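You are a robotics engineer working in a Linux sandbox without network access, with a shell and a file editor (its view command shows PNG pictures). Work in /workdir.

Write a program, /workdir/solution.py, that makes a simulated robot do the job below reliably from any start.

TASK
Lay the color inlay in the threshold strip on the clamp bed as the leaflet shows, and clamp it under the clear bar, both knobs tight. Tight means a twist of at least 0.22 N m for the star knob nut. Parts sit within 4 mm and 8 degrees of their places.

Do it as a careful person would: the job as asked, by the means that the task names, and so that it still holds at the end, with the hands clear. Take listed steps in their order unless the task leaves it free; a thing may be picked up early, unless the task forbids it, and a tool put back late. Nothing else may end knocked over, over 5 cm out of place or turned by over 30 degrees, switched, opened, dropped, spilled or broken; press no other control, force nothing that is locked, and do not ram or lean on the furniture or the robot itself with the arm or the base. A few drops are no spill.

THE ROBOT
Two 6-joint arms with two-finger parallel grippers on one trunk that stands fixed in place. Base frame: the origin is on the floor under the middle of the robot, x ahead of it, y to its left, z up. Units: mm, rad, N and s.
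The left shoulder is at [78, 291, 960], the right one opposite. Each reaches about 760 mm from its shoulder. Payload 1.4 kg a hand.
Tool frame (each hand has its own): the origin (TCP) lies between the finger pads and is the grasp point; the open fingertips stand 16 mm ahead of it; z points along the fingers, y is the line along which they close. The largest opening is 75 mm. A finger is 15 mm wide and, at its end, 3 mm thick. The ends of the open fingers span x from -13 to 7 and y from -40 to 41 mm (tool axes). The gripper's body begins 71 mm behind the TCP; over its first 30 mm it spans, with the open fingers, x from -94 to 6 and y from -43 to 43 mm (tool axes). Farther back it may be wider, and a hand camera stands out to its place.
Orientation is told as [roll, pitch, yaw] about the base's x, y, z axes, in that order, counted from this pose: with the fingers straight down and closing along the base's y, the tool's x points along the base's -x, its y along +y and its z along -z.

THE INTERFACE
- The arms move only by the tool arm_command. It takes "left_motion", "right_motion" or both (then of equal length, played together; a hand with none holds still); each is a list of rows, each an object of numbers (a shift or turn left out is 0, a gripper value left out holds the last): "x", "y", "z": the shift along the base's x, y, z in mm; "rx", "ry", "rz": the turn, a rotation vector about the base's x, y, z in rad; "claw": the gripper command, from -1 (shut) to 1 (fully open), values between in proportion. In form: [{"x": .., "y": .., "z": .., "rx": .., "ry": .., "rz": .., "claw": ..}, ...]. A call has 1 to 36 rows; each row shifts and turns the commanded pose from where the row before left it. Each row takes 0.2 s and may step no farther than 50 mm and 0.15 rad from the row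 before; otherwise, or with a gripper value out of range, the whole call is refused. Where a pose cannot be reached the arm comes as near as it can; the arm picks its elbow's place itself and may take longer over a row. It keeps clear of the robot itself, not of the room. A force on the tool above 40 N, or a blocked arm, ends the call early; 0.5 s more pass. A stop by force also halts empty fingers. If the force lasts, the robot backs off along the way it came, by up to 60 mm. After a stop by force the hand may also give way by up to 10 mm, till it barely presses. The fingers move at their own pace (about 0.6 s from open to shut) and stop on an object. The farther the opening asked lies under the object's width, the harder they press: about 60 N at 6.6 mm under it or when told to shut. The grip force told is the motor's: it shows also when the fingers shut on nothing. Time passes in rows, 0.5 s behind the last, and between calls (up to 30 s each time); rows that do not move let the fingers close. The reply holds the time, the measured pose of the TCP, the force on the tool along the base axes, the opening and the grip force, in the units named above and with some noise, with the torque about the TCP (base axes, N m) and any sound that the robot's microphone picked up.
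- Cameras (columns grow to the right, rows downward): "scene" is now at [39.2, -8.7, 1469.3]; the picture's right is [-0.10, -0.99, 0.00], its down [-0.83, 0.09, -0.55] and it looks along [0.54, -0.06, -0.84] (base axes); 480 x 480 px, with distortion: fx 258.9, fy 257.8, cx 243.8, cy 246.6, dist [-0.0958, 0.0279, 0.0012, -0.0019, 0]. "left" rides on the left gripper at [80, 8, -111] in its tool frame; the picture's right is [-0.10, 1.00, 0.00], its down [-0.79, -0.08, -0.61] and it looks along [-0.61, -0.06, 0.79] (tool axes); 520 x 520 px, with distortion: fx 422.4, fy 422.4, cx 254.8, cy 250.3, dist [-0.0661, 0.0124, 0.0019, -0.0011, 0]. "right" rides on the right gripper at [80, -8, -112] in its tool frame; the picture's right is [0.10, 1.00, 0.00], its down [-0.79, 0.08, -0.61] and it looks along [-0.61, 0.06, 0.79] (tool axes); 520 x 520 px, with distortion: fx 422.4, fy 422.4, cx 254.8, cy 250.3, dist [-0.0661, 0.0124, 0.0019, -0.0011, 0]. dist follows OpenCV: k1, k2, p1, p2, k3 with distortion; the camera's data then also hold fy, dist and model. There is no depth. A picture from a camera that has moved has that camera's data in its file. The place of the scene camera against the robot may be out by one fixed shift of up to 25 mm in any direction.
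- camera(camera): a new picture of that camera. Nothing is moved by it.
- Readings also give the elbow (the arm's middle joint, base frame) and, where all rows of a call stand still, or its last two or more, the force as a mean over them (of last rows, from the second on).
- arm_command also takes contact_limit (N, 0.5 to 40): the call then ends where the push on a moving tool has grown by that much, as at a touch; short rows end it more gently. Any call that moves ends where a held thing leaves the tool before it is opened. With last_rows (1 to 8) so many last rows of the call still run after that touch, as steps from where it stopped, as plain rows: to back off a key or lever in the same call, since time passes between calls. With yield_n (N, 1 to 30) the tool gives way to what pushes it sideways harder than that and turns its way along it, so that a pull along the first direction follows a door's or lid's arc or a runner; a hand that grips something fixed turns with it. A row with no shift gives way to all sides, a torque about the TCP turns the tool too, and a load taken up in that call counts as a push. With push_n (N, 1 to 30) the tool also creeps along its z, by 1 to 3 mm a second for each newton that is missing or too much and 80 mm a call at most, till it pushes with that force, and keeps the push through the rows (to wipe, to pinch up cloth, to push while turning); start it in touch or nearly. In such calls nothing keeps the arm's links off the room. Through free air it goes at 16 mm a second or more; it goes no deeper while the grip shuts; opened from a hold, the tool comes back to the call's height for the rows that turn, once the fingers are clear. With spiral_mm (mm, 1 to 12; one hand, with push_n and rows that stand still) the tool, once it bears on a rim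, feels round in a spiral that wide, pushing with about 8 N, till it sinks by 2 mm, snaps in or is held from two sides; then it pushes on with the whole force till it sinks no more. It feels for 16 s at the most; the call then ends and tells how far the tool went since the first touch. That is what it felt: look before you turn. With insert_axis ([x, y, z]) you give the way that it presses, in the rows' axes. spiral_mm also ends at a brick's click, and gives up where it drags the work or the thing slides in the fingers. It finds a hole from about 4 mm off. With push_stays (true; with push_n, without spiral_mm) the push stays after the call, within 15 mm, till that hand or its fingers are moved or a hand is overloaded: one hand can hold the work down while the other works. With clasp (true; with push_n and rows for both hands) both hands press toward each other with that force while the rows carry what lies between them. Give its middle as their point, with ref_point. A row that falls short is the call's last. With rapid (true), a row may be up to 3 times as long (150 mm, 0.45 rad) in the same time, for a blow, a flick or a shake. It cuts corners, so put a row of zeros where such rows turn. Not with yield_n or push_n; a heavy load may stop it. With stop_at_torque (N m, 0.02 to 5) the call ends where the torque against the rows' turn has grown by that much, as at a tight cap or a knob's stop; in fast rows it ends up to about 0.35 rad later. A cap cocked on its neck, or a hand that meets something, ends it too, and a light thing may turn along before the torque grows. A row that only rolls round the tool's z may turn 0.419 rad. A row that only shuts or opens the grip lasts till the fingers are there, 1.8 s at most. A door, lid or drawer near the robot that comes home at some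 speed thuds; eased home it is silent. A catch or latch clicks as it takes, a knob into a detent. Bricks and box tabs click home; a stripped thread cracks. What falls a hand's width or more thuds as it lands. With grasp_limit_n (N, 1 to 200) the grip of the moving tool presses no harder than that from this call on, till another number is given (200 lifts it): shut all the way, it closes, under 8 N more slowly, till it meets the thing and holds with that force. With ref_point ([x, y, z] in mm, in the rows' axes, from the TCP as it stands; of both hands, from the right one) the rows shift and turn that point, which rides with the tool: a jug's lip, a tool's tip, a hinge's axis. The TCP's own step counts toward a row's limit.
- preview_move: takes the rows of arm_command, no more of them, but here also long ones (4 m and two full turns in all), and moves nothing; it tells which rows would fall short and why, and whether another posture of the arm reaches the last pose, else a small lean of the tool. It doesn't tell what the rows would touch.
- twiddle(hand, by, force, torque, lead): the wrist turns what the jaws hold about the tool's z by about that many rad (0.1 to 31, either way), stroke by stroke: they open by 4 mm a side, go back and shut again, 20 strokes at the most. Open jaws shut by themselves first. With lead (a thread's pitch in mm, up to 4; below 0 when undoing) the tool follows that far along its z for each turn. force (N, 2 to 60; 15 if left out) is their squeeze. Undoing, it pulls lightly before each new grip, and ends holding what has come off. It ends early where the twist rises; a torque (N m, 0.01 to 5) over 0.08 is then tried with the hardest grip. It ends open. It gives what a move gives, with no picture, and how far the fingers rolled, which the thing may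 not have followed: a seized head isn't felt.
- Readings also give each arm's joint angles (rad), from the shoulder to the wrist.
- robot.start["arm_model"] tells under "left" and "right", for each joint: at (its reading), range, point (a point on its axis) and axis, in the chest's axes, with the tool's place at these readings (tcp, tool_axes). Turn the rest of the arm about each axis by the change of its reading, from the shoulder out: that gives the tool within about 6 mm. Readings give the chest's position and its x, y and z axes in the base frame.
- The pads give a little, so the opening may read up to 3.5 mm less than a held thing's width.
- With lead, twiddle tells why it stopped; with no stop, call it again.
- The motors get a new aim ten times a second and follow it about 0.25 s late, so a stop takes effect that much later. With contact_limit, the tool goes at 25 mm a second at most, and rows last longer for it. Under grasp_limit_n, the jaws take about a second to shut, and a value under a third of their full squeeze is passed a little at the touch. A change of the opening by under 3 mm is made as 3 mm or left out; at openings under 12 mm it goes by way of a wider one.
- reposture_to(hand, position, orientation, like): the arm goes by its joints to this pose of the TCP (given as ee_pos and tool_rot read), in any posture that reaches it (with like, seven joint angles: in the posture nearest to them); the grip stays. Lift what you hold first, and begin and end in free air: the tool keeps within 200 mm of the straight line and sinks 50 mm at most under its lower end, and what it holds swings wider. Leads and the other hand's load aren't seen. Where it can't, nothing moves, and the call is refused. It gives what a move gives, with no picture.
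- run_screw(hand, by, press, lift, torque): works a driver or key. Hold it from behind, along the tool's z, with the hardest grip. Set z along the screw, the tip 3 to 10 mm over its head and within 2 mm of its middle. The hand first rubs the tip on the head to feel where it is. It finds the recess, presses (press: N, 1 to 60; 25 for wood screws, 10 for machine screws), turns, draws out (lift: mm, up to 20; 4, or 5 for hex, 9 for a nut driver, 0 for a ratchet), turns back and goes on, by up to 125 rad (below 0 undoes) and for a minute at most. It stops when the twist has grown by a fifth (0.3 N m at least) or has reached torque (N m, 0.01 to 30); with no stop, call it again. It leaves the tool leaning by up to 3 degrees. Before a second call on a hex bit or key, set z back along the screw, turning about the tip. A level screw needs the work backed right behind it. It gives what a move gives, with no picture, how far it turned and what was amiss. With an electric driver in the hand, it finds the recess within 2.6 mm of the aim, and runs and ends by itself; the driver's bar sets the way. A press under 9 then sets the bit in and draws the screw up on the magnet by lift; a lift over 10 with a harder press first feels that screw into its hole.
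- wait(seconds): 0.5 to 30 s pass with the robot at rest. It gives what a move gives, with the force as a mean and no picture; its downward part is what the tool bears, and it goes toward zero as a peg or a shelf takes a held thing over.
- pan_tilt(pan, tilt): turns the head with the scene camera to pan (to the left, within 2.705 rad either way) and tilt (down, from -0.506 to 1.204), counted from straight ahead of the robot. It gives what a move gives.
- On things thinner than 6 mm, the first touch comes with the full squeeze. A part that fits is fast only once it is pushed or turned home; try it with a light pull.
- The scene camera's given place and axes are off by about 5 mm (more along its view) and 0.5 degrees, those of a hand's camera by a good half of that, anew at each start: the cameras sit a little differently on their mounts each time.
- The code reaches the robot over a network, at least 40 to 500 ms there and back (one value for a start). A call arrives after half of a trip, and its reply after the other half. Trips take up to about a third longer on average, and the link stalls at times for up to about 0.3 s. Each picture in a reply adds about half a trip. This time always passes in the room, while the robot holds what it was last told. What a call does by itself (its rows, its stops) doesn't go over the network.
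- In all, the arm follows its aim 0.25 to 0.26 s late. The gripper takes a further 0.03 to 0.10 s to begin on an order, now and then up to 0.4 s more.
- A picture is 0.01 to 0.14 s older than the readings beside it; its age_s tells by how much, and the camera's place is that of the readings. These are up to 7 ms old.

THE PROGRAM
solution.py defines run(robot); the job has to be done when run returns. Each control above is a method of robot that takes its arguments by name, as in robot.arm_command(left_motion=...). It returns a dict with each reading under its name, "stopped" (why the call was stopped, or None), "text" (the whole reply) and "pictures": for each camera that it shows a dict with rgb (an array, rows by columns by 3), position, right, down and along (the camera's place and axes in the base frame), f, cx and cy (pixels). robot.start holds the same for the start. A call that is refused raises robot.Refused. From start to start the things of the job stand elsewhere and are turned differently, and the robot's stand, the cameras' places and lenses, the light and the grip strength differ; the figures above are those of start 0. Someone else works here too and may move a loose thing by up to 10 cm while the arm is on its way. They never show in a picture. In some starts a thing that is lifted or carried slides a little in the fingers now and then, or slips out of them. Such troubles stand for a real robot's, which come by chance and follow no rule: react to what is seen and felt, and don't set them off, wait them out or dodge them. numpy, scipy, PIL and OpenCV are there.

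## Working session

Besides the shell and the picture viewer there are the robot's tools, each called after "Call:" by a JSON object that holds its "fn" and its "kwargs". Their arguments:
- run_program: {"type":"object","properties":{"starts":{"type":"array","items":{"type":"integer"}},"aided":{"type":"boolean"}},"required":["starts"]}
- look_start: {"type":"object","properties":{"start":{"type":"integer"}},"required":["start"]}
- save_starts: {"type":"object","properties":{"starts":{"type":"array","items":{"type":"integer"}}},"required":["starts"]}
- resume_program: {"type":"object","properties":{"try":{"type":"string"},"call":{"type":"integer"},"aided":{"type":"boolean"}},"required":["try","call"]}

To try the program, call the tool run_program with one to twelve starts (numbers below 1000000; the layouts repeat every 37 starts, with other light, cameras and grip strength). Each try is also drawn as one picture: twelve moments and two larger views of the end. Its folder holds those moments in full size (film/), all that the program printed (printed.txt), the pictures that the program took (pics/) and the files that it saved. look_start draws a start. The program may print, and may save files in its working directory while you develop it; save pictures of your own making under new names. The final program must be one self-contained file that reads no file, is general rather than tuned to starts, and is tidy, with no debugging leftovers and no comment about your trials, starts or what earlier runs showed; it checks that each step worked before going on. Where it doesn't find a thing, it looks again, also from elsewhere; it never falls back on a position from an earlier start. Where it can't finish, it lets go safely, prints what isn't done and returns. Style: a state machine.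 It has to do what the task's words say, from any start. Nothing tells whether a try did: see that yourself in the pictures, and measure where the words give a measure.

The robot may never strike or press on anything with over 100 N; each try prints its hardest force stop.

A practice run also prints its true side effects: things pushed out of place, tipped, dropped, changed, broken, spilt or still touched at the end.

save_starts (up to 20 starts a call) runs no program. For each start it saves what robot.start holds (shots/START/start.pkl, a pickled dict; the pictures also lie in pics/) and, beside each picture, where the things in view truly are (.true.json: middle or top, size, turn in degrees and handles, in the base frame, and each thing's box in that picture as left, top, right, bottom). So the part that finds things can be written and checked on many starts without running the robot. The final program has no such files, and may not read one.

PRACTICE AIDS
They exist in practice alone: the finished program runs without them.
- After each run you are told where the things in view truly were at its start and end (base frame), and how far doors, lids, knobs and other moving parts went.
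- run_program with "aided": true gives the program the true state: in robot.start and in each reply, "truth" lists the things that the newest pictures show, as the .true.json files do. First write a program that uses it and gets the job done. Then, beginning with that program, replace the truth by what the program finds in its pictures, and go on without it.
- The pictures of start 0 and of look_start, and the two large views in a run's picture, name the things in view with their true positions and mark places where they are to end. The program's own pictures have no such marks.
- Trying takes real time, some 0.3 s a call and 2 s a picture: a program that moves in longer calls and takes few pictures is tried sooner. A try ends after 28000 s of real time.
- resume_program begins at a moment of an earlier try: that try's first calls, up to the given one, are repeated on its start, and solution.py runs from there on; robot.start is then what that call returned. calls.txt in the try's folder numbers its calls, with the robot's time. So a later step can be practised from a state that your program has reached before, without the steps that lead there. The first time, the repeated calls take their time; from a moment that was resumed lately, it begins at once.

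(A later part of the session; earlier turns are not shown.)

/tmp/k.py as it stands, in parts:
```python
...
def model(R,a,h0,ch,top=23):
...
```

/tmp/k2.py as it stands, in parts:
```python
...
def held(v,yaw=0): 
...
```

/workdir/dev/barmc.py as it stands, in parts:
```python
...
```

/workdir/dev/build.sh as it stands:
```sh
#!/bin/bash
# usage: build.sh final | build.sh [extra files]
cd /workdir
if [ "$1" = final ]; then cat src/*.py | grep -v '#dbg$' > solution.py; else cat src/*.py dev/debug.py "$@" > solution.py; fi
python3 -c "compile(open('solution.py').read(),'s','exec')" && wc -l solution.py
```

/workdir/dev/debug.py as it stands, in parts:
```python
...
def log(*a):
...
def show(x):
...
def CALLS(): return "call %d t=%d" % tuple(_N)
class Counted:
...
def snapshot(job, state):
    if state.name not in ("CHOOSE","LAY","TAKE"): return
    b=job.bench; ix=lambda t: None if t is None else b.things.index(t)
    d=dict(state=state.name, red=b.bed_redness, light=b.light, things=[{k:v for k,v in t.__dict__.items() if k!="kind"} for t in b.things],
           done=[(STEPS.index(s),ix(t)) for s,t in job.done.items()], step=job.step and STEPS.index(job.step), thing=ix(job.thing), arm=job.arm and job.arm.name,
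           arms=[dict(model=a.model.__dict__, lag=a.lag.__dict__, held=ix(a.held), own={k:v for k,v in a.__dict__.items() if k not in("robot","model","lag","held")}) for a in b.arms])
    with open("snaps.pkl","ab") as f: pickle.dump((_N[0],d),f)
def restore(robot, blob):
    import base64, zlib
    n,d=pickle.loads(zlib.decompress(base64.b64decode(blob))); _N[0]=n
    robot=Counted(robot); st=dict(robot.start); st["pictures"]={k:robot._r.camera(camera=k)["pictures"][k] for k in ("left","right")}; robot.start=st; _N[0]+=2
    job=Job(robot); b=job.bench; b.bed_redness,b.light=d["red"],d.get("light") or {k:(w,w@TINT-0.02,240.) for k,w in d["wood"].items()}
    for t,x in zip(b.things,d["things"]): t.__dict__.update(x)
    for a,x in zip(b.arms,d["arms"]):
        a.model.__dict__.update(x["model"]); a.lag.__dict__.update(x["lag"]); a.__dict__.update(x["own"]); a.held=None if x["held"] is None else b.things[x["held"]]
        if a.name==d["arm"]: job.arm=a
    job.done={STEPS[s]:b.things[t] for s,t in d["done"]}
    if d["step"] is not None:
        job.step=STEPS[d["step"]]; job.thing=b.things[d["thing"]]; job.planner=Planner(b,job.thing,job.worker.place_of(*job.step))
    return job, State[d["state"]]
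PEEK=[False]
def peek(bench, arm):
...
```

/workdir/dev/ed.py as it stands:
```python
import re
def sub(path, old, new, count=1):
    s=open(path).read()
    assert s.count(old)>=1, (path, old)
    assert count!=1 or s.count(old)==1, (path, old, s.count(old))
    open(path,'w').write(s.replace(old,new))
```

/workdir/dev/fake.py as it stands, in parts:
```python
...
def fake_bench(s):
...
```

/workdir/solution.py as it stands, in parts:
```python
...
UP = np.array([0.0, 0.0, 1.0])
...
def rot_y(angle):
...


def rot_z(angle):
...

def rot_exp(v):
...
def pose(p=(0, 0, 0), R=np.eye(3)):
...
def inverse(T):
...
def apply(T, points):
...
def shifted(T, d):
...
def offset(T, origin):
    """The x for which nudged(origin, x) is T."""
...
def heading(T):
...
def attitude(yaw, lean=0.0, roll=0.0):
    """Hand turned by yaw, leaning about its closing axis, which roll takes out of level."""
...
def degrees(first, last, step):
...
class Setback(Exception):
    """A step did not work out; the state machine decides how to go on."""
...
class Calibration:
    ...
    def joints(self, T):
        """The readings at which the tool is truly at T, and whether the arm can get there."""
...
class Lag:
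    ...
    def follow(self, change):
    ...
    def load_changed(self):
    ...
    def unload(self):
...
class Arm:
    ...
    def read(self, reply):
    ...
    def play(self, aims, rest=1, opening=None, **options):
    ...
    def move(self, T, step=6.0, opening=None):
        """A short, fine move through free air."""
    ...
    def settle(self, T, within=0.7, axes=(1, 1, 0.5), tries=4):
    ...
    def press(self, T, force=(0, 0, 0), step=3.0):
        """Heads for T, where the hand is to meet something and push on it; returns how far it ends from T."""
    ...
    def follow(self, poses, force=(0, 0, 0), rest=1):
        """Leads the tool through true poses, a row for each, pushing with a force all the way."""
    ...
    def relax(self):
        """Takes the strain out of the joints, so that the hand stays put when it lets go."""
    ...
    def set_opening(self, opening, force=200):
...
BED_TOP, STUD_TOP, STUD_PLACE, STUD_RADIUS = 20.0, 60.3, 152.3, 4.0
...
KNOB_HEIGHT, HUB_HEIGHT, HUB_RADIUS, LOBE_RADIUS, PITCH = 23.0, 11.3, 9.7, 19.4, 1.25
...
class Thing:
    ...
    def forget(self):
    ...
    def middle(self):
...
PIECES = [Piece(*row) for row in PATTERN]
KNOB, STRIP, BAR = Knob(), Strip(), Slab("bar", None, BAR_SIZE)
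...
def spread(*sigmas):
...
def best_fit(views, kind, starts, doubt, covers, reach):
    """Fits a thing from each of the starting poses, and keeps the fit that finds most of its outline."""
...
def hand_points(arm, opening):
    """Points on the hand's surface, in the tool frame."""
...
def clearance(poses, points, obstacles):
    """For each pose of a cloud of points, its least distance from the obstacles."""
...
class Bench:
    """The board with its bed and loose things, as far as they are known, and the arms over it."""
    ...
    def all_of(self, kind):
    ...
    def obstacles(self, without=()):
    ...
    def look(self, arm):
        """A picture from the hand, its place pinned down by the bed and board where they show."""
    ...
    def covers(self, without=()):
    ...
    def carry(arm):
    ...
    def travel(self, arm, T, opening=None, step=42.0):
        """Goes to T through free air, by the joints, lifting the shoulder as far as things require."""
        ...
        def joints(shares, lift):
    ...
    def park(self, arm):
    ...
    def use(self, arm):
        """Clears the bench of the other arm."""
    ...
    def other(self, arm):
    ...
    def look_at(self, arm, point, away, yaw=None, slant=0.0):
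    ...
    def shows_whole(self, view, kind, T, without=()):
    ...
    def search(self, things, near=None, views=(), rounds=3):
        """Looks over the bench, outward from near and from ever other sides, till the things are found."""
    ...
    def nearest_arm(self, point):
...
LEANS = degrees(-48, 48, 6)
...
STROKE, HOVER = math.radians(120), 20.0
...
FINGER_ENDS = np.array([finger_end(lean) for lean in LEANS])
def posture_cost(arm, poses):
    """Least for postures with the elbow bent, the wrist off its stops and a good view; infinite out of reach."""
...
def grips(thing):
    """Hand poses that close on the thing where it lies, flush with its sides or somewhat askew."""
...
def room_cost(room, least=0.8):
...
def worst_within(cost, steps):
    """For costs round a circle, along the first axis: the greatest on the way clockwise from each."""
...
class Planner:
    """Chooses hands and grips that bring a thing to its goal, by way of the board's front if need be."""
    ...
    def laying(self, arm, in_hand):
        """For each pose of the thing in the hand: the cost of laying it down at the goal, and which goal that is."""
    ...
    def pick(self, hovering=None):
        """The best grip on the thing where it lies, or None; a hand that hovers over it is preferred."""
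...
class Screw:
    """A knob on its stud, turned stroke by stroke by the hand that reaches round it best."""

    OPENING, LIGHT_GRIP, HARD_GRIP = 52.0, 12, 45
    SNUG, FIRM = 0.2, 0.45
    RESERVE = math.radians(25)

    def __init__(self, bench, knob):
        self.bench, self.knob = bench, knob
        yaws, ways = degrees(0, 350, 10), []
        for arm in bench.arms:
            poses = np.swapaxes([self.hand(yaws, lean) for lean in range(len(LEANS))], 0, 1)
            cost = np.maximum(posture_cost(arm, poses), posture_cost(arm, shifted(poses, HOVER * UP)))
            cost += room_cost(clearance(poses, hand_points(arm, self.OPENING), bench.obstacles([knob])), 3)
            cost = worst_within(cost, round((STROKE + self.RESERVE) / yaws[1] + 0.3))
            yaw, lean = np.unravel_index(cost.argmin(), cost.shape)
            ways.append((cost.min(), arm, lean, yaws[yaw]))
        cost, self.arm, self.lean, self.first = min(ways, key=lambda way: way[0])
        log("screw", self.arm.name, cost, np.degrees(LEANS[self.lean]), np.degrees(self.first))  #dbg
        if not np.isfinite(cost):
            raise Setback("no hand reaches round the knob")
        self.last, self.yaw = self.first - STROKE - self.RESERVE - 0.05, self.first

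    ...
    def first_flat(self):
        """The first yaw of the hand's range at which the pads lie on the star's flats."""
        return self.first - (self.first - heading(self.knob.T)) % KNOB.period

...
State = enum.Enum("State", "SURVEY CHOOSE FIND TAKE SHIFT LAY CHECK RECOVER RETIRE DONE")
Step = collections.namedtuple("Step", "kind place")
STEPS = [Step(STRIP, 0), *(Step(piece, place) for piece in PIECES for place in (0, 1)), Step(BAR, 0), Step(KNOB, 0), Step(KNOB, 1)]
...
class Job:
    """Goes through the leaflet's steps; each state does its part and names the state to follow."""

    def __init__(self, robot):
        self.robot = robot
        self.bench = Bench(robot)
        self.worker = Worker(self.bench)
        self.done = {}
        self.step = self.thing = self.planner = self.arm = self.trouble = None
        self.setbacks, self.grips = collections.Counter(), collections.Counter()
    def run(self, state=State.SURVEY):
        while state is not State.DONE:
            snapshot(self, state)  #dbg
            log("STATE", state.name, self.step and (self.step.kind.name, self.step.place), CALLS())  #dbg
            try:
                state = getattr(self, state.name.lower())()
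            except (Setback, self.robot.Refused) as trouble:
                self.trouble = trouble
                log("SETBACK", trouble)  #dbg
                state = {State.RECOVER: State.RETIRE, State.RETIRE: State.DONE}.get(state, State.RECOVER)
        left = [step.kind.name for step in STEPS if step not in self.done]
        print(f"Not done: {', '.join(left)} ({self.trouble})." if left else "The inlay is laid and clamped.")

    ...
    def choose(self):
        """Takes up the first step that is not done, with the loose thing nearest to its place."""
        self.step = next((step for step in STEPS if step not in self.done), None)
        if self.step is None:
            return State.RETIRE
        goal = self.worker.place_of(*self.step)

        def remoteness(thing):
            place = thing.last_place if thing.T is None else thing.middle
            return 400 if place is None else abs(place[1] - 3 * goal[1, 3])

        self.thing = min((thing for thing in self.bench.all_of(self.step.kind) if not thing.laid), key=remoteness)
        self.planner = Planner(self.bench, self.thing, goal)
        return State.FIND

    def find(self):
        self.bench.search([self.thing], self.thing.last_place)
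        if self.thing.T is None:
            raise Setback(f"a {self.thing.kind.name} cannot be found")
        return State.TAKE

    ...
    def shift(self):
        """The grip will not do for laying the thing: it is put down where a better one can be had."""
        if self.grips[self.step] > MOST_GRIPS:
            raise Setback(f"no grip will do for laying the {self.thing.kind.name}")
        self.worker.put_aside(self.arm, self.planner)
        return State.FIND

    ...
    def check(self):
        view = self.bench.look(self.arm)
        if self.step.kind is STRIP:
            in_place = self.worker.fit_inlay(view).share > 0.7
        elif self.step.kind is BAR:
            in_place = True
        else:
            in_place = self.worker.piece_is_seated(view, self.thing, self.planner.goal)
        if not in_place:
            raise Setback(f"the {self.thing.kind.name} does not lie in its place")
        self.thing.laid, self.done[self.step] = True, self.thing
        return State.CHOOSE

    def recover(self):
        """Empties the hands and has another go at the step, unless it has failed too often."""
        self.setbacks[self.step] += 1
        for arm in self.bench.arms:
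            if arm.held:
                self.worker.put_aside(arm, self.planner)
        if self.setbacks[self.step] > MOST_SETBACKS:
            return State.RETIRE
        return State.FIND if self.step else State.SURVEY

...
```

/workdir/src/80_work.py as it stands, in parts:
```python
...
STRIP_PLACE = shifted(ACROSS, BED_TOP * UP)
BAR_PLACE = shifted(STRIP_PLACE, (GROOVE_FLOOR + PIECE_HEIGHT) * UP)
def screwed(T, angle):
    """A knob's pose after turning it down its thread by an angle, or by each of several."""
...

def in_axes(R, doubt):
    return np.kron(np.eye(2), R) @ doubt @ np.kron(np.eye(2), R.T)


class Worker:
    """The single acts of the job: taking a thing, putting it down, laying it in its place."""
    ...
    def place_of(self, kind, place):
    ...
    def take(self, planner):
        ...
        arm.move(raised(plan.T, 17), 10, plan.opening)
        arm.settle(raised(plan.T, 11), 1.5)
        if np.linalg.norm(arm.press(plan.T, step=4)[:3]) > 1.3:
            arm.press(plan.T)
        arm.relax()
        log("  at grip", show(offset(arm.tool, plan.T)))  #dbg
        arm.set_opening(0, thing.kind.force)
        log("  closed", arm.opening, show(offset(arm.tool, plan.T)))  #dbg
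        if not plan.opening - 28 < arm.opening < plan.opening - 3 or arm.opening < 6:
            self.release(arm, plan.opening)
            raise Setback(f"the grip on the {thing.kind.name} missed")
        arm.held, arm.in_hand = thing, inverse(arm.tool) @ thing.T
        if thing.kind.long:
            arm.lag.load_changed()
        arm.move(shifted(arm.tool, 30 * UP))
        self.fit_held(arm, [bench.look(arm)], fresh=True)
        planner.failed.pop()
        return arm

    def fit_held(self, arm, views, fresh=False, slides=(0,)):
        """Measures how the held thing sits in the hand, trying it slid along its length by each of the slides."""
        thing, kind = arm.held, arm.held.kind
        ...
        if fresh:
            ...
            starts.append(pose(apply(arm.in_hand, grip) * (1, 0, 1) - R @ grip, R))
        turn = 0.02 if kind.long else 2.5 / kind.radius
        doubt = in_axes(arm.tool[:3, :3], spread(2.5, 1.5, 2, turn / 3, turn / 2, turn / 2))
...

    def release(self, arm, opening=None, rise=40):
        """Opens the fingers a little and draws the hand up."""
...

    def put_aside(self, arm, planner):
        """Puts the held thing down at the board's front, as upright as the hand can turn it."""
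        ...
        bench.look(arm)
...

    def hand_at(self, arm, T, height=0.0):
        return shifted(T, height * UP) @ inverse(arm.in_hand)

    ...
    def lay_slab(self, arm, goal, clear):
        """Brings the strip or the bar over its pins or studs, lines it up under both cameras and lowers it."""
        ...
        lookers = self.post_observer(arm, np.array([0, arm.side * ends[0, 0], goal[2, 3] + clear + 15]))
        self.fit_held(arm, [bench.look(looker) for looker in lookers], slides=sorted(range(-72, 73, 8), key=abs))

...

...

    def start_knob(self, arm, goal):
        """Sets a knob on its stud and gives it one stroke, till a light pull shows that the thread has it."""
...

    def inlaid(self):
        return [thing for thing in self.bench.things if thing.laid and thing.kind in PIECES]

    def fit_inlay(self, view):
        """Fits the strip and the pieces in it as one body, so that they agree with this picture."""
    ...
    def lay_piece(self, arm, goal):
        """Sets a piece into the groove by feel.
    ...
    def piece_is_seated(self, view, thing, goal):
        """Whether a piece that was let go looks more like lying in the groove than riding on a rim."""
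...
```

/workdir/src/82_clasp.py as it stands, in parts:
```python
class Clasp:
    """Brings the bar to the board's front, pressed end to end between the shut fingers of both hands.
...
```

```bash
cd /workdir; cat > /tmp/e6.py <<'E'
exec(open('/workdir/dev/ed.py').read())
W='/workdir/src/80_work.py'
sub(W,'''        if not plan.opening - 28 < arm.opening < plan.opening - 3 or arm.opening < 6:
            self.release(arm, plan.opening)
            raise Setback(f"the grip on the {thing.kind.name} missed")
        arm.held, arm.in_hand = thing, inverse(arm.tool) @ thing.T
        if thing.kind.long:
            arm.lag.load_changed()
        arm.move(shifted(arm.tool, 30 * UP))
        self.fit_held(arm, [bench.look(arm)], fresh=True)
''','''        if not max(6, plan.opening - (50 if thing.kind.long else 28)) < arm.opening < plan.opening - 3:
            self.release(arm, plan.opening)
            raise Setback(f"the grip on the {thing.kind.name} missed")
        unswung = inverse(arm.tool) @ thing.T
        arm.held, arm.in_hand = thing, inverse(arm.tool) @ plan.swung
        if thing.kind.long:
            arm.lag.load_changed()
        arm.move(shifted(arm.tool, (36 if thing.kind.long else 30) * UP))
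        self.fit_held(arm, [bench.look(arm)], [unswung, flush(thing.kind, arm.in_hand)])
''')
s=open(W).read(); i=s.index("    def fit_held("); j=s.index("        turn = 0.02 if")
s=s[:i]+'''    def fit_held(self, arm, views, others=()):
        """Measures how the held thing sits in the hand, starting from how it last did and from some other poses."""
        thing, kind, starts = arm.held, arm.held.kind, [arm.in_hand, *others]
'''+s[j:]
s=s.replace('''def in_axes(''','''def flush(kind, in_hand):
    """The pose in the hand that a thing takes if the pads square it up."""
    jaw = max(kind.jaws, key=lambda jaw: abs(in_hand[1, :3] @ jaw.axis))
    axis = in_hand[:3, :3] @ jaw.axis
    grip = apply(inverse(in_hand), 12 * UP) * (1, 0, 1) if kind.long else jaw.centre
    R = rot_exp(np.cross(axis, (0, np.sign(axis[1]), 0))) @ in_hand[:3, :3]
    return pose(apply(in_hand, grip) * (1, 0, 1) - R @ grip, R)


def in_axes(''')
i=s.index("        self.fit_held(arm, [bench.look(looker) for looker in lookers], slides"); j=s.index("    def start_knob")
s=s[:i]+'''        slid = [arm.in_hand @ pose((slide, 0, 0)) for slide in range(-72, 73, 8)]
        dipped = [arm.in_hand @ inverse(grip) @ pose(R=rot_y(dip)) @ grip for dip in np.radians((-9, -6, -3, 3, 6, 9))
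                  for grip in [pose(-inverse(arm.in_hand)[:3, 3] * (1, 0, 0))]]
        self.fit_held(arm, [bench.look(looker) for looker in lookers], [*slid, *dipped, flush(thing.kind, arm.in_hand)])

        def height():
            bench.carry(arm)
            log("  ends", apply(inverse(goal) @ thing.T, ends).ravel())  #dbg
            return apply(thing.T, ends)[:, 2].max() - goal[2, 3]

        turns = np.linspace(0, 2 * math.tau, 20)
        rattle = np.c_[np.c_[np.cos(turns), np.sin(turns)] * 1.5 * np.sin(turns / 4)[:, None] ** 2, np.full(20, -2.0)]
        for aside in [(0, 0), (0, 0), (0, 0), (0, 2), (0, -2), (2, 0), (-2, 0)]:
            aim = shifted(goal, (*aside, 0))
            arm.move(self.hand_at(arm, aim, clear + 6))
            self.fit_held(arm, [bench.look(looker) for looker in lookers])
            log("  over", show(offset(thing.T, goal)))  #dbg
            arm.settle(self.hand_at(arm, aim, clear + 3), 0.6)
            arm.press(self.hand_at(arm, aim, clear - 7), -UP)
            if height() < clear - 3:
                arm.follow(self.hand_at(arm, aim, np.maximum(np.linspace(clear - 7, 7 - clear, 20), 0)), rattle, 2)
                self.fit_held(arm, [bench.look(looker) for looker in lookers])
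                if height() < max(3, clear - 7):
                    self.release(arm)
                    thing.T = STRIP_PLACE if thing is self.strip else goal
                    return
        raise Setback(f"the {thing.kind.name} does not go down in its place")

    def bar_is_seated(self, bar):
        """Looks at both ends of the bar: whether it lies round its studs and flat on the pieces."""
        bench, ends = self.bench, np.outer((1, -1), (STUD_PLACE, 0, 0))
        views = [bench.look_at(bench.nearest_arm(end), end, 220, None, 0.6) for end in apply(BAR_PLACE, ends)]
        starts = [BAR_PLACE @ pose((a + b) / 2 * UP, rot_y((b - a) / (2 * STUD_PLACE)))
                  for a, b in itertools.product((0, 6, 12, 19), repeat=2)]
        fit = best_fit([view for view in views if view], BAR, starts, spread(2, 2, 2, 0.015, 0.01, 0.01), bench.covers([bar]), 8)
        off = abs(apply(fit.T, ends) - apply(BAR_PLACE, ends)).max()
        log("  bar", fit.share, fit.count, (apply(fit.T, ends) - apply(BAR_PLACE, ends)).ravel())  #dbg
        bar.T = fit.T if off > 3 else BAR_PLACE
        return fit.share > 0.45 and off < 3

'''+s[j:]
s=s.replace("        return shifted(T, height * UP) @ inverse(arm.in_hand)","        return shifted(T, np.multiply.outer(height, UP)) @ inverse(arm.in_hand)")
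s=s.replace('''    def put_aside(self, arm, planner):''','''    def back_off(self, arm):
        """Draws a hand up from where it was stopped; what it has lost is forgotten, and what is stuck is let go."""
        arm.play([], 2)
        self.bench.carry(arm)
        if arm.held and arm.opening < 6:
            arm.held.forget()
            arm.held = None
            arm.lag.unload()
        T = arm.tool
        if not arm.held:
            if T[2, 3] < STUD_TOP + 40:
                self.release(arm)
        elif arm.model.joints(shifted(T, 25 * UP))[1] and arm.press(shifted(T, 25 * UP))[2] < -14:
            arm.press(T)
            self.release(arm)

    def put_aside(self, arm, planner):''')
open(W,'w').write(s)
E
python3 /tmp/e6.py
cat > src/85_screw.py <<'E'


class Screw:
    """A knob on its stud, turned stroke by stroke by the hand that reaches round it best."""

    OPENING, GRIP, RESERVE = 52.0, 45, math.radians(25)
    SNUG, FIRM = 0.25, 0.48
    NEARLY_DOWN, LOWEST = STUD_TOP - 5.0, STUD_TOP - 11.0

    def __init__(self, bench, knob):
        self.bench, self.knob = bench, knob
        yaws, ways = degrees(0, 350, 10), []
        for arm in bench.arms:
            poses = np.swapaxes([self.hand(yaws, lean) for lean in range(len(LEANS))], 0, 1)
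            cost = np.maximum(posture_cost(arm, poses), posture_cost(arm, shifted(poses, HOVER * UP)))
            cost += room_cost(clearance(poses, hand_points(arm, self.OPENING), bench.obstacles([knob])), 3)
            cost = worst_within(cost, math.ceil((STROKE + self.RESERVE) / yaws[1]))
            yaw, lean = np.unravel_index(cost.argmin(), cost.shape)
            ways.append((cost.min(), arm, lean, yaws[yaw]))
        cost, self.arm, self.lean, self.first = min(ways, key=lambda way: way[0])
        log("screw", self.arm.name, cost, np.degrees(LEANS[self.lean]), np.degrees(self.first))  #dbg
        if not np.isfinite(cost):
            raise Setback("no hand reaches round the knob")
        self.last, self.yaw = self.first - STROKE - self.RESERVE, self.first

    def hand(self, yaw, lean=None):
        lean = self.lean if lean is None else lean
        return pose(self.knob.T[:3, 3] + HUB_HEIGHT * UP, rot_z(yaw)) @ pose(-FINGER_ENDS[lean], attitude(0, LEANS[lean]))

    def first_flat(self):
        """The first yaw of the hand's range at which the pads lie on the star's flats."""
        return self.first - (self.first - heading(self.knob.T)) % KNOB.period

    def grip(self):
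        self.arm.set_opening(0, self.GRIP)
        if not 31 < self.arm.opening < 41:
            self.knob.forget()
            raise Setback("the knob is not on its stud")

    def twist(self, angle):
        """Turns the knob clockwise, with a new grip where the hand's range is used up. Returns the torque that it then bears."""
        if self.yaw < self.last + 0.1:
            self.arm.relax()
            self.arm.play([], 1, self.OPENING)
            self.arm.follow(self.hand(np.linspace(self.yaw, self.first_flat(), 22)))
            self.yaw = self.first_flat()
            self.grip()
        angle = min(angle, self.yaw - self.last)
        self.arm.follow(self.hand(np.linspace(self.yaw, self.yaw - angle, 2 + int(angle / 0.105))), -0.5 * UP, 2)
        self.knob.T, self.yaw = screwed(self.knob.T, angle), self.yaw - angle
        log("  twist", self.knob.T[2, 3], np.degrees(self.yaw), show(offset(self.arm.tool, self.hand(self.yaw))), self.arm.moment[2], self.arm.opening)  #dbg
        return self.arm.moment[2]

    def turn_down(self, level, torque):
        """Turns the knob till it is down to the level or has borne the torque twice running. Returns whether it has."""
        bench, arm, self.yaw = self.bench, self.arm, self.first_flat()
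        bench.use(arm)
        bench.travel(arm, shifted(self.hand(self.yaw), HOVER * UP), self.OPENING)
        bench.look(arm)
        arm.settle(shifted(self.hand(self.yaw), 14 * UP), 1.5)
        arm.move(self.hand(self.yaw))
        self.grip()
        borne, step = 0, 8
        while borne < 2 and self.knob.T[2, 3] > level:
            borne = borne + 1 if self.twist(math.radians(step)) > torque else 0
            step = 6 if borne else 75 if self.knob.T[2, 3] > self.NEARLY_DOWN else 25
        arm.relax()
        arm.set_opening(self.OPENING)
        arm.move(shifted(self.hand(self.yaw), 2 * HOVER * UP))
        return borne == 2
E
cat > src/90_job.py <<'E'


# ----------------------------------------------------------------- the state machine

State = enum.Enum("State", "SURVEY CHOOSE INSPECT FIND FETCH TAKE SHIFT LAY CHECK TIGHTEN RECOVER RETIRE DONE")
Step = collections.namedtuple("Step", "kind place")
STEPS = [Step(STRIP, 0), *(Step(piece, place) for piece in PIECES for place in (0, 1)),
         Step(BAR, 0), Step(KNOB, 0), Step(KNOB, 1)]
MOST_SETBACKS, MOST_GRIPS = 8, 14


class Job:
    """Goes through the leaflet's steps; each state does its part and names the state to follow."""

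    def __init__(self, robot):
        self.robot = robot
        self.bench = Bench(robot)
        self.worker = Worker(self.bench)
        self.done, self.surveyed, self.inspected, self.tight = {}, False, False, False
        self.step = self.thing = self.planner = self.arm = self.trouble = None
        self.setbacks, self.grips = collections.Counter(), collections.Counter()

    def run(self, state=State.SURVEY):
        while state is not State.DONE:
            snapshot(self, state)  #dbg
            log("STATE", state.name, self.step and (self.step.kind.name, self.step.place), CALLS())  #dbg
            try:
                state = getattr(self, state.name.lower())()
            except (Setback, self.robot.Refused) as trouble:
                self.trouble = trouble
                log("SETBACK", trouble)  #dbg
                state = State.DONE if state is State.RETIRE else State.RECOVER
        left = [f"laying a {step.kind.name}" for step in STEPS if step not in self.done]
        left += ["tightening the knobs"] * (not self.tight)
        print(f"Not done: {', '.join(left)} ({self.trouble})." if left else "The inlay is laid and clamped.")

    def survey(self):
        self.bench.survey()
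        self.surveyed = True
        return State.CHOOSE

    def choose(self):
        """Takes up the first step that is not done, with the loose thing nearest to its place."""
        self.done = {step: thing for step, thing in self.done.items() if thing.laid}
        step = next((step for step in STEPS if step not in self.done), None)
        if step is None:
            self.step = None
            return State.TIGHTEN
        if step.kind is BAR and not self.inspected:
            return State.INSPECT
        goal = self.worker.place_of(*step)

        def remoteness(thing):
            place = thing.last_place if thing.T is None else thing.middle
            return 400 if place is None else abs(place[1] - 3 * goal[1, 3])

        if step != self.step:
            self.step = step
            self.thing = min((thing for thing in self.bench.all_of(step.kind) if not thing.laid), key=remoteness)
            self.planner = Planner(self.bench, self.thing, goal)
        return State.FIND

    def inspect(self):
        """Looks the whole inlay over before it is covered; a piece that has left its seat is to be laid again."""
        for place in (0, 1):
            pieces = [(step, thing) for step, thing in self.done.items() if step.kind in PIECES and step.place == place]
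            point = np.mean([thing.middle for _, thing in pieces], axis=0)
            view = self.bench.look_at(self.bench.nearest_arm(point), point, 230, None, 0.3)
            for step, thing in pieces:
                if view and self.bench.shows_whole(view, thing.kind, thing.T, self.bench.things):
                    thing.laid = False
                    thing.laid = self.worker.piece_is_seated(view, thing, self.worker.place_of(*step))
        self.inspected = all(thing.laid for thing in self.done.values())
        self.step = None
        return State.CHOOSE

    def find(self):
        self.bench.search([self.thing], self.thing.last_place)
        if self.thing.T is None:
            raise Setback(f"a {self.thing.kind.name} cannot be found")
        return State.FETCH if self.thing.kind is BAR and self.thing.middle[0] > 50 else State.TAKE

    def fetch(self):
        """Brings the bar from behind the bed with both hands, unless one hand does better."""
        plan, clasp = self.planner.pick(), Clasp(self.bench, self.planner)
        if clasp.cost == np.inf or plan and plan.cost < clasp.cost + 3:
            return State.TAKE
        clasp.fetch()
        return State.FIND

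    def take(self):
        self.grips[self.step] += 1
        self.arm = self.worker.take(self.planner)
        cost = self.planner.laying(self.arm, self.arm.in_hand[None])[0][0]
        return State.LAY if cost < (6 if self.grips[self.step] < 3 else np.inf) else State.SHIFT

    def shift(self):
        """The grip will not do for laying the thing: it is put down where a better one can be had."""
        if self.grips[self.step] > MOST_GRIPS:
            raise Setback(f"no grip will do for laying the {self.thing.kind.name}")
        self.worker.put_aside(self.arm, self.planner)
        return State.FIND

    def lay(self):
        goal = self.planner.laying(self.arm, self.arm.in_hand[None])[1][0]
        if self.step.kind is STRIP:
            self.worker.lay_slab(self.arm, goal, 8)
        elif self.step.kind is BAR:
            self.worker.lay_slab(self.arm, goal, STUD_TOP - goal[2, 3])
        elif self.step.kind is KNOB:
            self.worker.start_knob(self.arm, goal)
        else:
            self.worker.lay_piece(self.arm, goal)
        return State.CHECK

    def check(self):
        if self.step.kind is STRIP:
            in_place = self.worker.fit_inlay(self.bench.look(self.arm)).share > 0.7
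        elif self.step.kind is BAR:
            in_place = self.worker.bar_is_seated(self.thing)
        elif self.step.kind is KNOB:
            in_place = self.worker.knob_is_on(self.bench.look(self.arm), self.thing)
        else:
            in_place = self.worker.piece_is_seated(self.bench.look(self.arm), self.thing, self.planner.goal)
        if not in_place:
            raise Setback(f"the {self.thing.kind.name} does not lie in its place")
        self.thing.laid, self.done[self.step] = True, self.thing
        return State.CHOOSE

    def tighten(self):
        """Takes the knobs in turn, since one that gets far ahead would lever the bar up against the other."""
        left, right = (Screw(self.bench, self.done[Step(KNOB, place)]) for place in (0, 1))
        if left.knob.T[2, 3] > Screw.NEARLY_DOWN:
            left.turn_down(Screw.NEARLY_DOWN, Screw.SNUG)
        for screw, torque in ((right, Screw.SNUG), (left, Screw.FIRM), (right, Screw.FIRM)):
            if not screw.turn_down(Screw.LOWEST, torque):
                screw.knob.laid = False
                raise Setback("a knob turns without getting tight")
        self.tight = True
        return State.RETIRE

    def recover(self):
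        """Empties the hands and has another go at the step, unless it has failed too often."""
        self.setbacks[self.step] += 1
        if self.setbacks[self.step] > MOST_SETBACKS + 2:
            return State.RETIRE
        for arm in self.bench.arms if self.surveyed else ():
            self.worker.back_off(arm)
            if arm.held:
                self.worker.put_aside(arm, self.planner)
        if self.setbacks[self.step] > MOST_SETBACKS:
            return State.RETIRE
        return State.CHOOSE if self.surveyed else State.SURVEY

    def retire(self):
        for arm in self.bench.arms:
            self.bench.park(arm)
        return State.DONE


def run(robot):
    Job(robot).run()
E
cat > /tmp/e7.py <<'E'
exec(open('/workdir/dev/ed.py').read())
W='/workdir/src/80_work.py'
sub(W,'''    def inlaid(self):''','''    def knob_is_on(self, view, knob):
        """Whether the knob that was let go shows upright on its stud; if it does, its turn is taken from the picture."""
        fit = best_fit([view], KNOB, screwed(knob.T, np.radians((0, -15, 15))), spread(1, 1, 1, 0.01, 0.01, 0.2),
                       self.bench.covers([knob]), 6)
        log("  knob", fit.share, fit.count, show(offset(fit.T, knob.T)))  #dbg
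        if fit.share < 0.4:
            return False
        knob.T = screwed(knob.T, -offset(fit.T, knob.T)[5])
        return True

    def inlaid(self):''')
D='/workdir/dev/debug.py'
sub(D,'if state.name not in ("CHOOSE","LAY","TAKE"): return','if state.name not in ("CHOOSE","LAY","TAKE","FETCH","RECOVER","FIND"): return')
sub(D,'d=dict(state=state.name,','d=dict(state=state.name, inspected=job.inspected,')
sub(D,'    job.done={','    job.surveyed=True; job.inspected=d.get("inspected",True)\n    job.done={')
sub(D,'PEEK=[False]','PEEK=[True]')
E
python3 /tmp/e7.py; cat > dev/t_clasp.py <<'E'

STEPS[1:]=[Step(BAR,0)]
def run(robot):
    job=Job(Counted(robot)); job.inspected=True
    lay=job.lay
    def stop(): 
        if job.step.kind is BAR: raise SystemExit
        return lay()
    job.lay=stop
    try: job.run()
    except SystemExit: job.worker.put_aside(job.arm,job.planner)
E
dev/build.sh dev/t_clasp.py; python3 -m pyflakes solution.py 2>&1 | head; cat > /tmp/c2.py <<'E'
import sys; sys.argv.append('x')
exec(open('/workdir/dev/barmc.py').read())
for s in (0,2,6,7,10,16,1,8,14,19):
    b=fake_bench(s); b.all_of(STRIP)[0].T=STRIP_PLACE; bar=b.all_of(BAR)[0]; print(s,round(Clasp(b,Planner(b,bar,BAR_PLACE)).cost,1),end='; ')
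E
python3 /tmp/c2.py
```

```text
2430 solution.py
python3.13: No module named pyflakes
0 9.4; 2 3.1; 6 2.7; 7 8.5; 10 10.1; 16 2.7; 1 2.1; 8 3.3; 14 2.5; 19 2.3; 
```

```bash
cd /workdir && wc -l src/*.py && cat dev/build.sh && cat dev/debug.py && cat dev/t_clasp.py
```

```text
    13 src/00_head.py
   168 src/10_geom.py
   313 src/20_arm.py
   121 src/30_view.py
   156 src/40_things.py
   122 src/50_fit.py
   259 src/55_find.py
   354 src/60_bench.py
   197 src/70_plan.py
   317 src/80_work.py
    99 src/82_clasp.py
    70 src/85_screw.py
   162 src/90_job.py
  2351 total
#!/bin/bash
# usage: build.sh final | build.sh [extra files]
cd /workdir
if [ "$1" = final ]; then cat src/*.py | grep -v '#dbg$' > solution.py; else cat src/*.py dev/debug.py "$@" > solution.py; fi
python3 -c "compile(open('solution.py').read(),'s','exec')" && wc -l solution.py


import pickle, time as _time
VIEWS = []
_LOG = []
np.set_printoptions(precision=1, suppress=True, linewidth=200)
def log(*a):
    if not _LOG: _LOG.append(open("dbg.txt", "w"))
    print(*[round(float(x), 2) if isinstance(x, (float, np.floating)) else x for x in a], file=_LOG[0], flush=True)
def show(x):
    return np.r_[x[:3], np.degrees(x[3:])]
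def record(view, name, arm=None):
    d = dict(name=name, rgb=view.image.astype(np.uint8), T=view.T.copy(), told=view.told, focal=view.focal, centre=view.centre, dist=view.dist, free=np.packbits(view.free))
    if arm is not None:
        d.update(tool=arm.tool, mount=arm.mount, opening=arm.opening, q=arm.q, base=arm.model.base, pinned=view.pinned)
    view.index = len(VIEWS)
    VIEWS.append(None)
    with open("views.pkl", "ab") as f: pickle.dump(d, f)
TAG=['']
def trace(arm, r):
    if not hasattr(arm,'aim'): return
    n=arm.name
    d=dict(name=n, tag=TAG[0], call=_N[0], aim=arm.aim, q=arm.q, j=np.delete(r[n+'_joint angles'],2), sag=arm.lag.sag, drag=arm.lag.drag, friction=arm.lag.friction, F=np.array(r[n+'_wrist_force']), M=arm.moment, opening=arm.opening, tool=arm.tool, text=r['text'] if TAG[0] else '')
    with open("trace.pkl","ab") as f: pickle.dump(d,f)
def describe(T):
    y=T[:3,1]; yaw=np.arctan2(-y[0],y[1]); roll=np.arcsin(y[2]); z=(rot_z(yaw)@rot_x(roll)).T@T[:3,2]
    return 'y%d l%d r%d'%tuple(np.rint(np.degrees([yaw,np.arctan2(-z[0],-z[2]),roll])))

_N=[0,0.0]
def CALLS(): return "call %d t=%d" % tuple(_N)
class Counted:
    def __init__(self, robot): self._r=robot; self.start=robot.start; self.Refused=robot.Refused
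    def __getattr__(self, name):
        def f(**k):
            r=getattr(self._r,name)(**k); _N[0]+=1; _N[1]=r.get("t",_N[1])
            if r.get("sound") or "sound" in r["text"].lower() and "none" not in r["text"].lower().split("sound")[1][:12]: log("   SOUND", r["text"].lower().split("sound")[1][:90].replace("\n"," | "))
            if r.get("stopped"): log("   STOPPED", r["stopped"])
            return r
        return f
def run(robot):
    Job(Counted(robot)).run()

def snapshot(job, state):
    if state.name not in ("CHOOSE","LAY","TAKE","FETCH","RECOVER","FIND"): return
    b=job.bench; ix=lambda t: None if t is None else b.things.index(t)
    d=dict(state=state.name, inspected=job.inspected, red=b.bed_redness, light=b.light, things=[{k:v for k,v in t.__dict__.items() if k!="kind"} for t in b.things],
           done=[(STEPS.index(s),ix(t)) for s,t in job.done.items()], step=job.step and STEPS.index(job.step), thing=ix(job.thing), arm=job.arm and job.arm.name,
           arms=[dict(model=a.model.__dict__, lag=a.lag.__dict__, held=ix(a.held), own={k:v for k,v in a.__dict__.items() if k not in("robot","model","lag","held")}) for a in b.arms])
    with open("snaps.pkl","ab") as f: pickle.dump((_N[0],d),f)
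def restore(robot, blob):
    import base64, zlib
    n,d=pickle.loads(zlib.decompress(base64.b64decode(blob))); _N[0]=n
    robot=Counted(robot); st=dict(robot.start); st["pictures"]={k:robot._r.camera(camera=k)["pictures"][k] for k in ("left","right")}; robot.start=st; _N[0]+=2
    job=Job(robot); b=job.bench; b.bed_redness,b.light=d["red"],d.get("light") or {k:(w,w@TINT-0.02,240.) for k,w in d["wood"].items()}
    for t,x in zip(b.things,d["things"]): t.__dict__.update(x)
    for a,x in zip(b.arms,d["arms"]):
        a.model.__dict__.update(x["model"]); a.lag.__dict__.update(x["lag"]); a.__dict__.update(x["own"]); a.held=None if x["held"] is None else b.things[x["held"]]
        if a.name==d["arm"]: job.arm=a
    job.surveyed=True; job.inspected=d.get("inspected",True)
    job.done={STEPS[s]:b.things[t] for s,t in d["done"]}
    if d["step"] is not None:
        job.step=STEPS[d["step"]]; job.thing=b.things[d["thing"]]; job.planner=Planner(b,job.thing,job.worker.place_of(*job.step))
    return job, State[d["state"]]
PEEK=[True]
def peek(bench, arm):
    if not PEEK[0]: return
    r=bench.robot.camera(camera=arm.name); v=View(r["pictures"][arm.name]); v.T=arm.tool@arm.mount; v.pinned=False; record(v,arm.name,arm)
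    log("  peek",len(VIEWS)-1,[(t["centre"],t["yaw"],t["tilt"]) for t in r.get("truth",[]) if "bar" in t["name"]])

STEPS[1:]=[Step(BAR,0)]
def run(robot):
    job=Job(Counted(robot)); job.inspected=True
    lay=job.lay
    def stop(): 
        if job.step.kind is BAR: raise SystemExit
        return lay()
    job.lay=stop
    try: job.run()
    except SystemExit: job.worker.put_aside(job.arm,job.planner)
```

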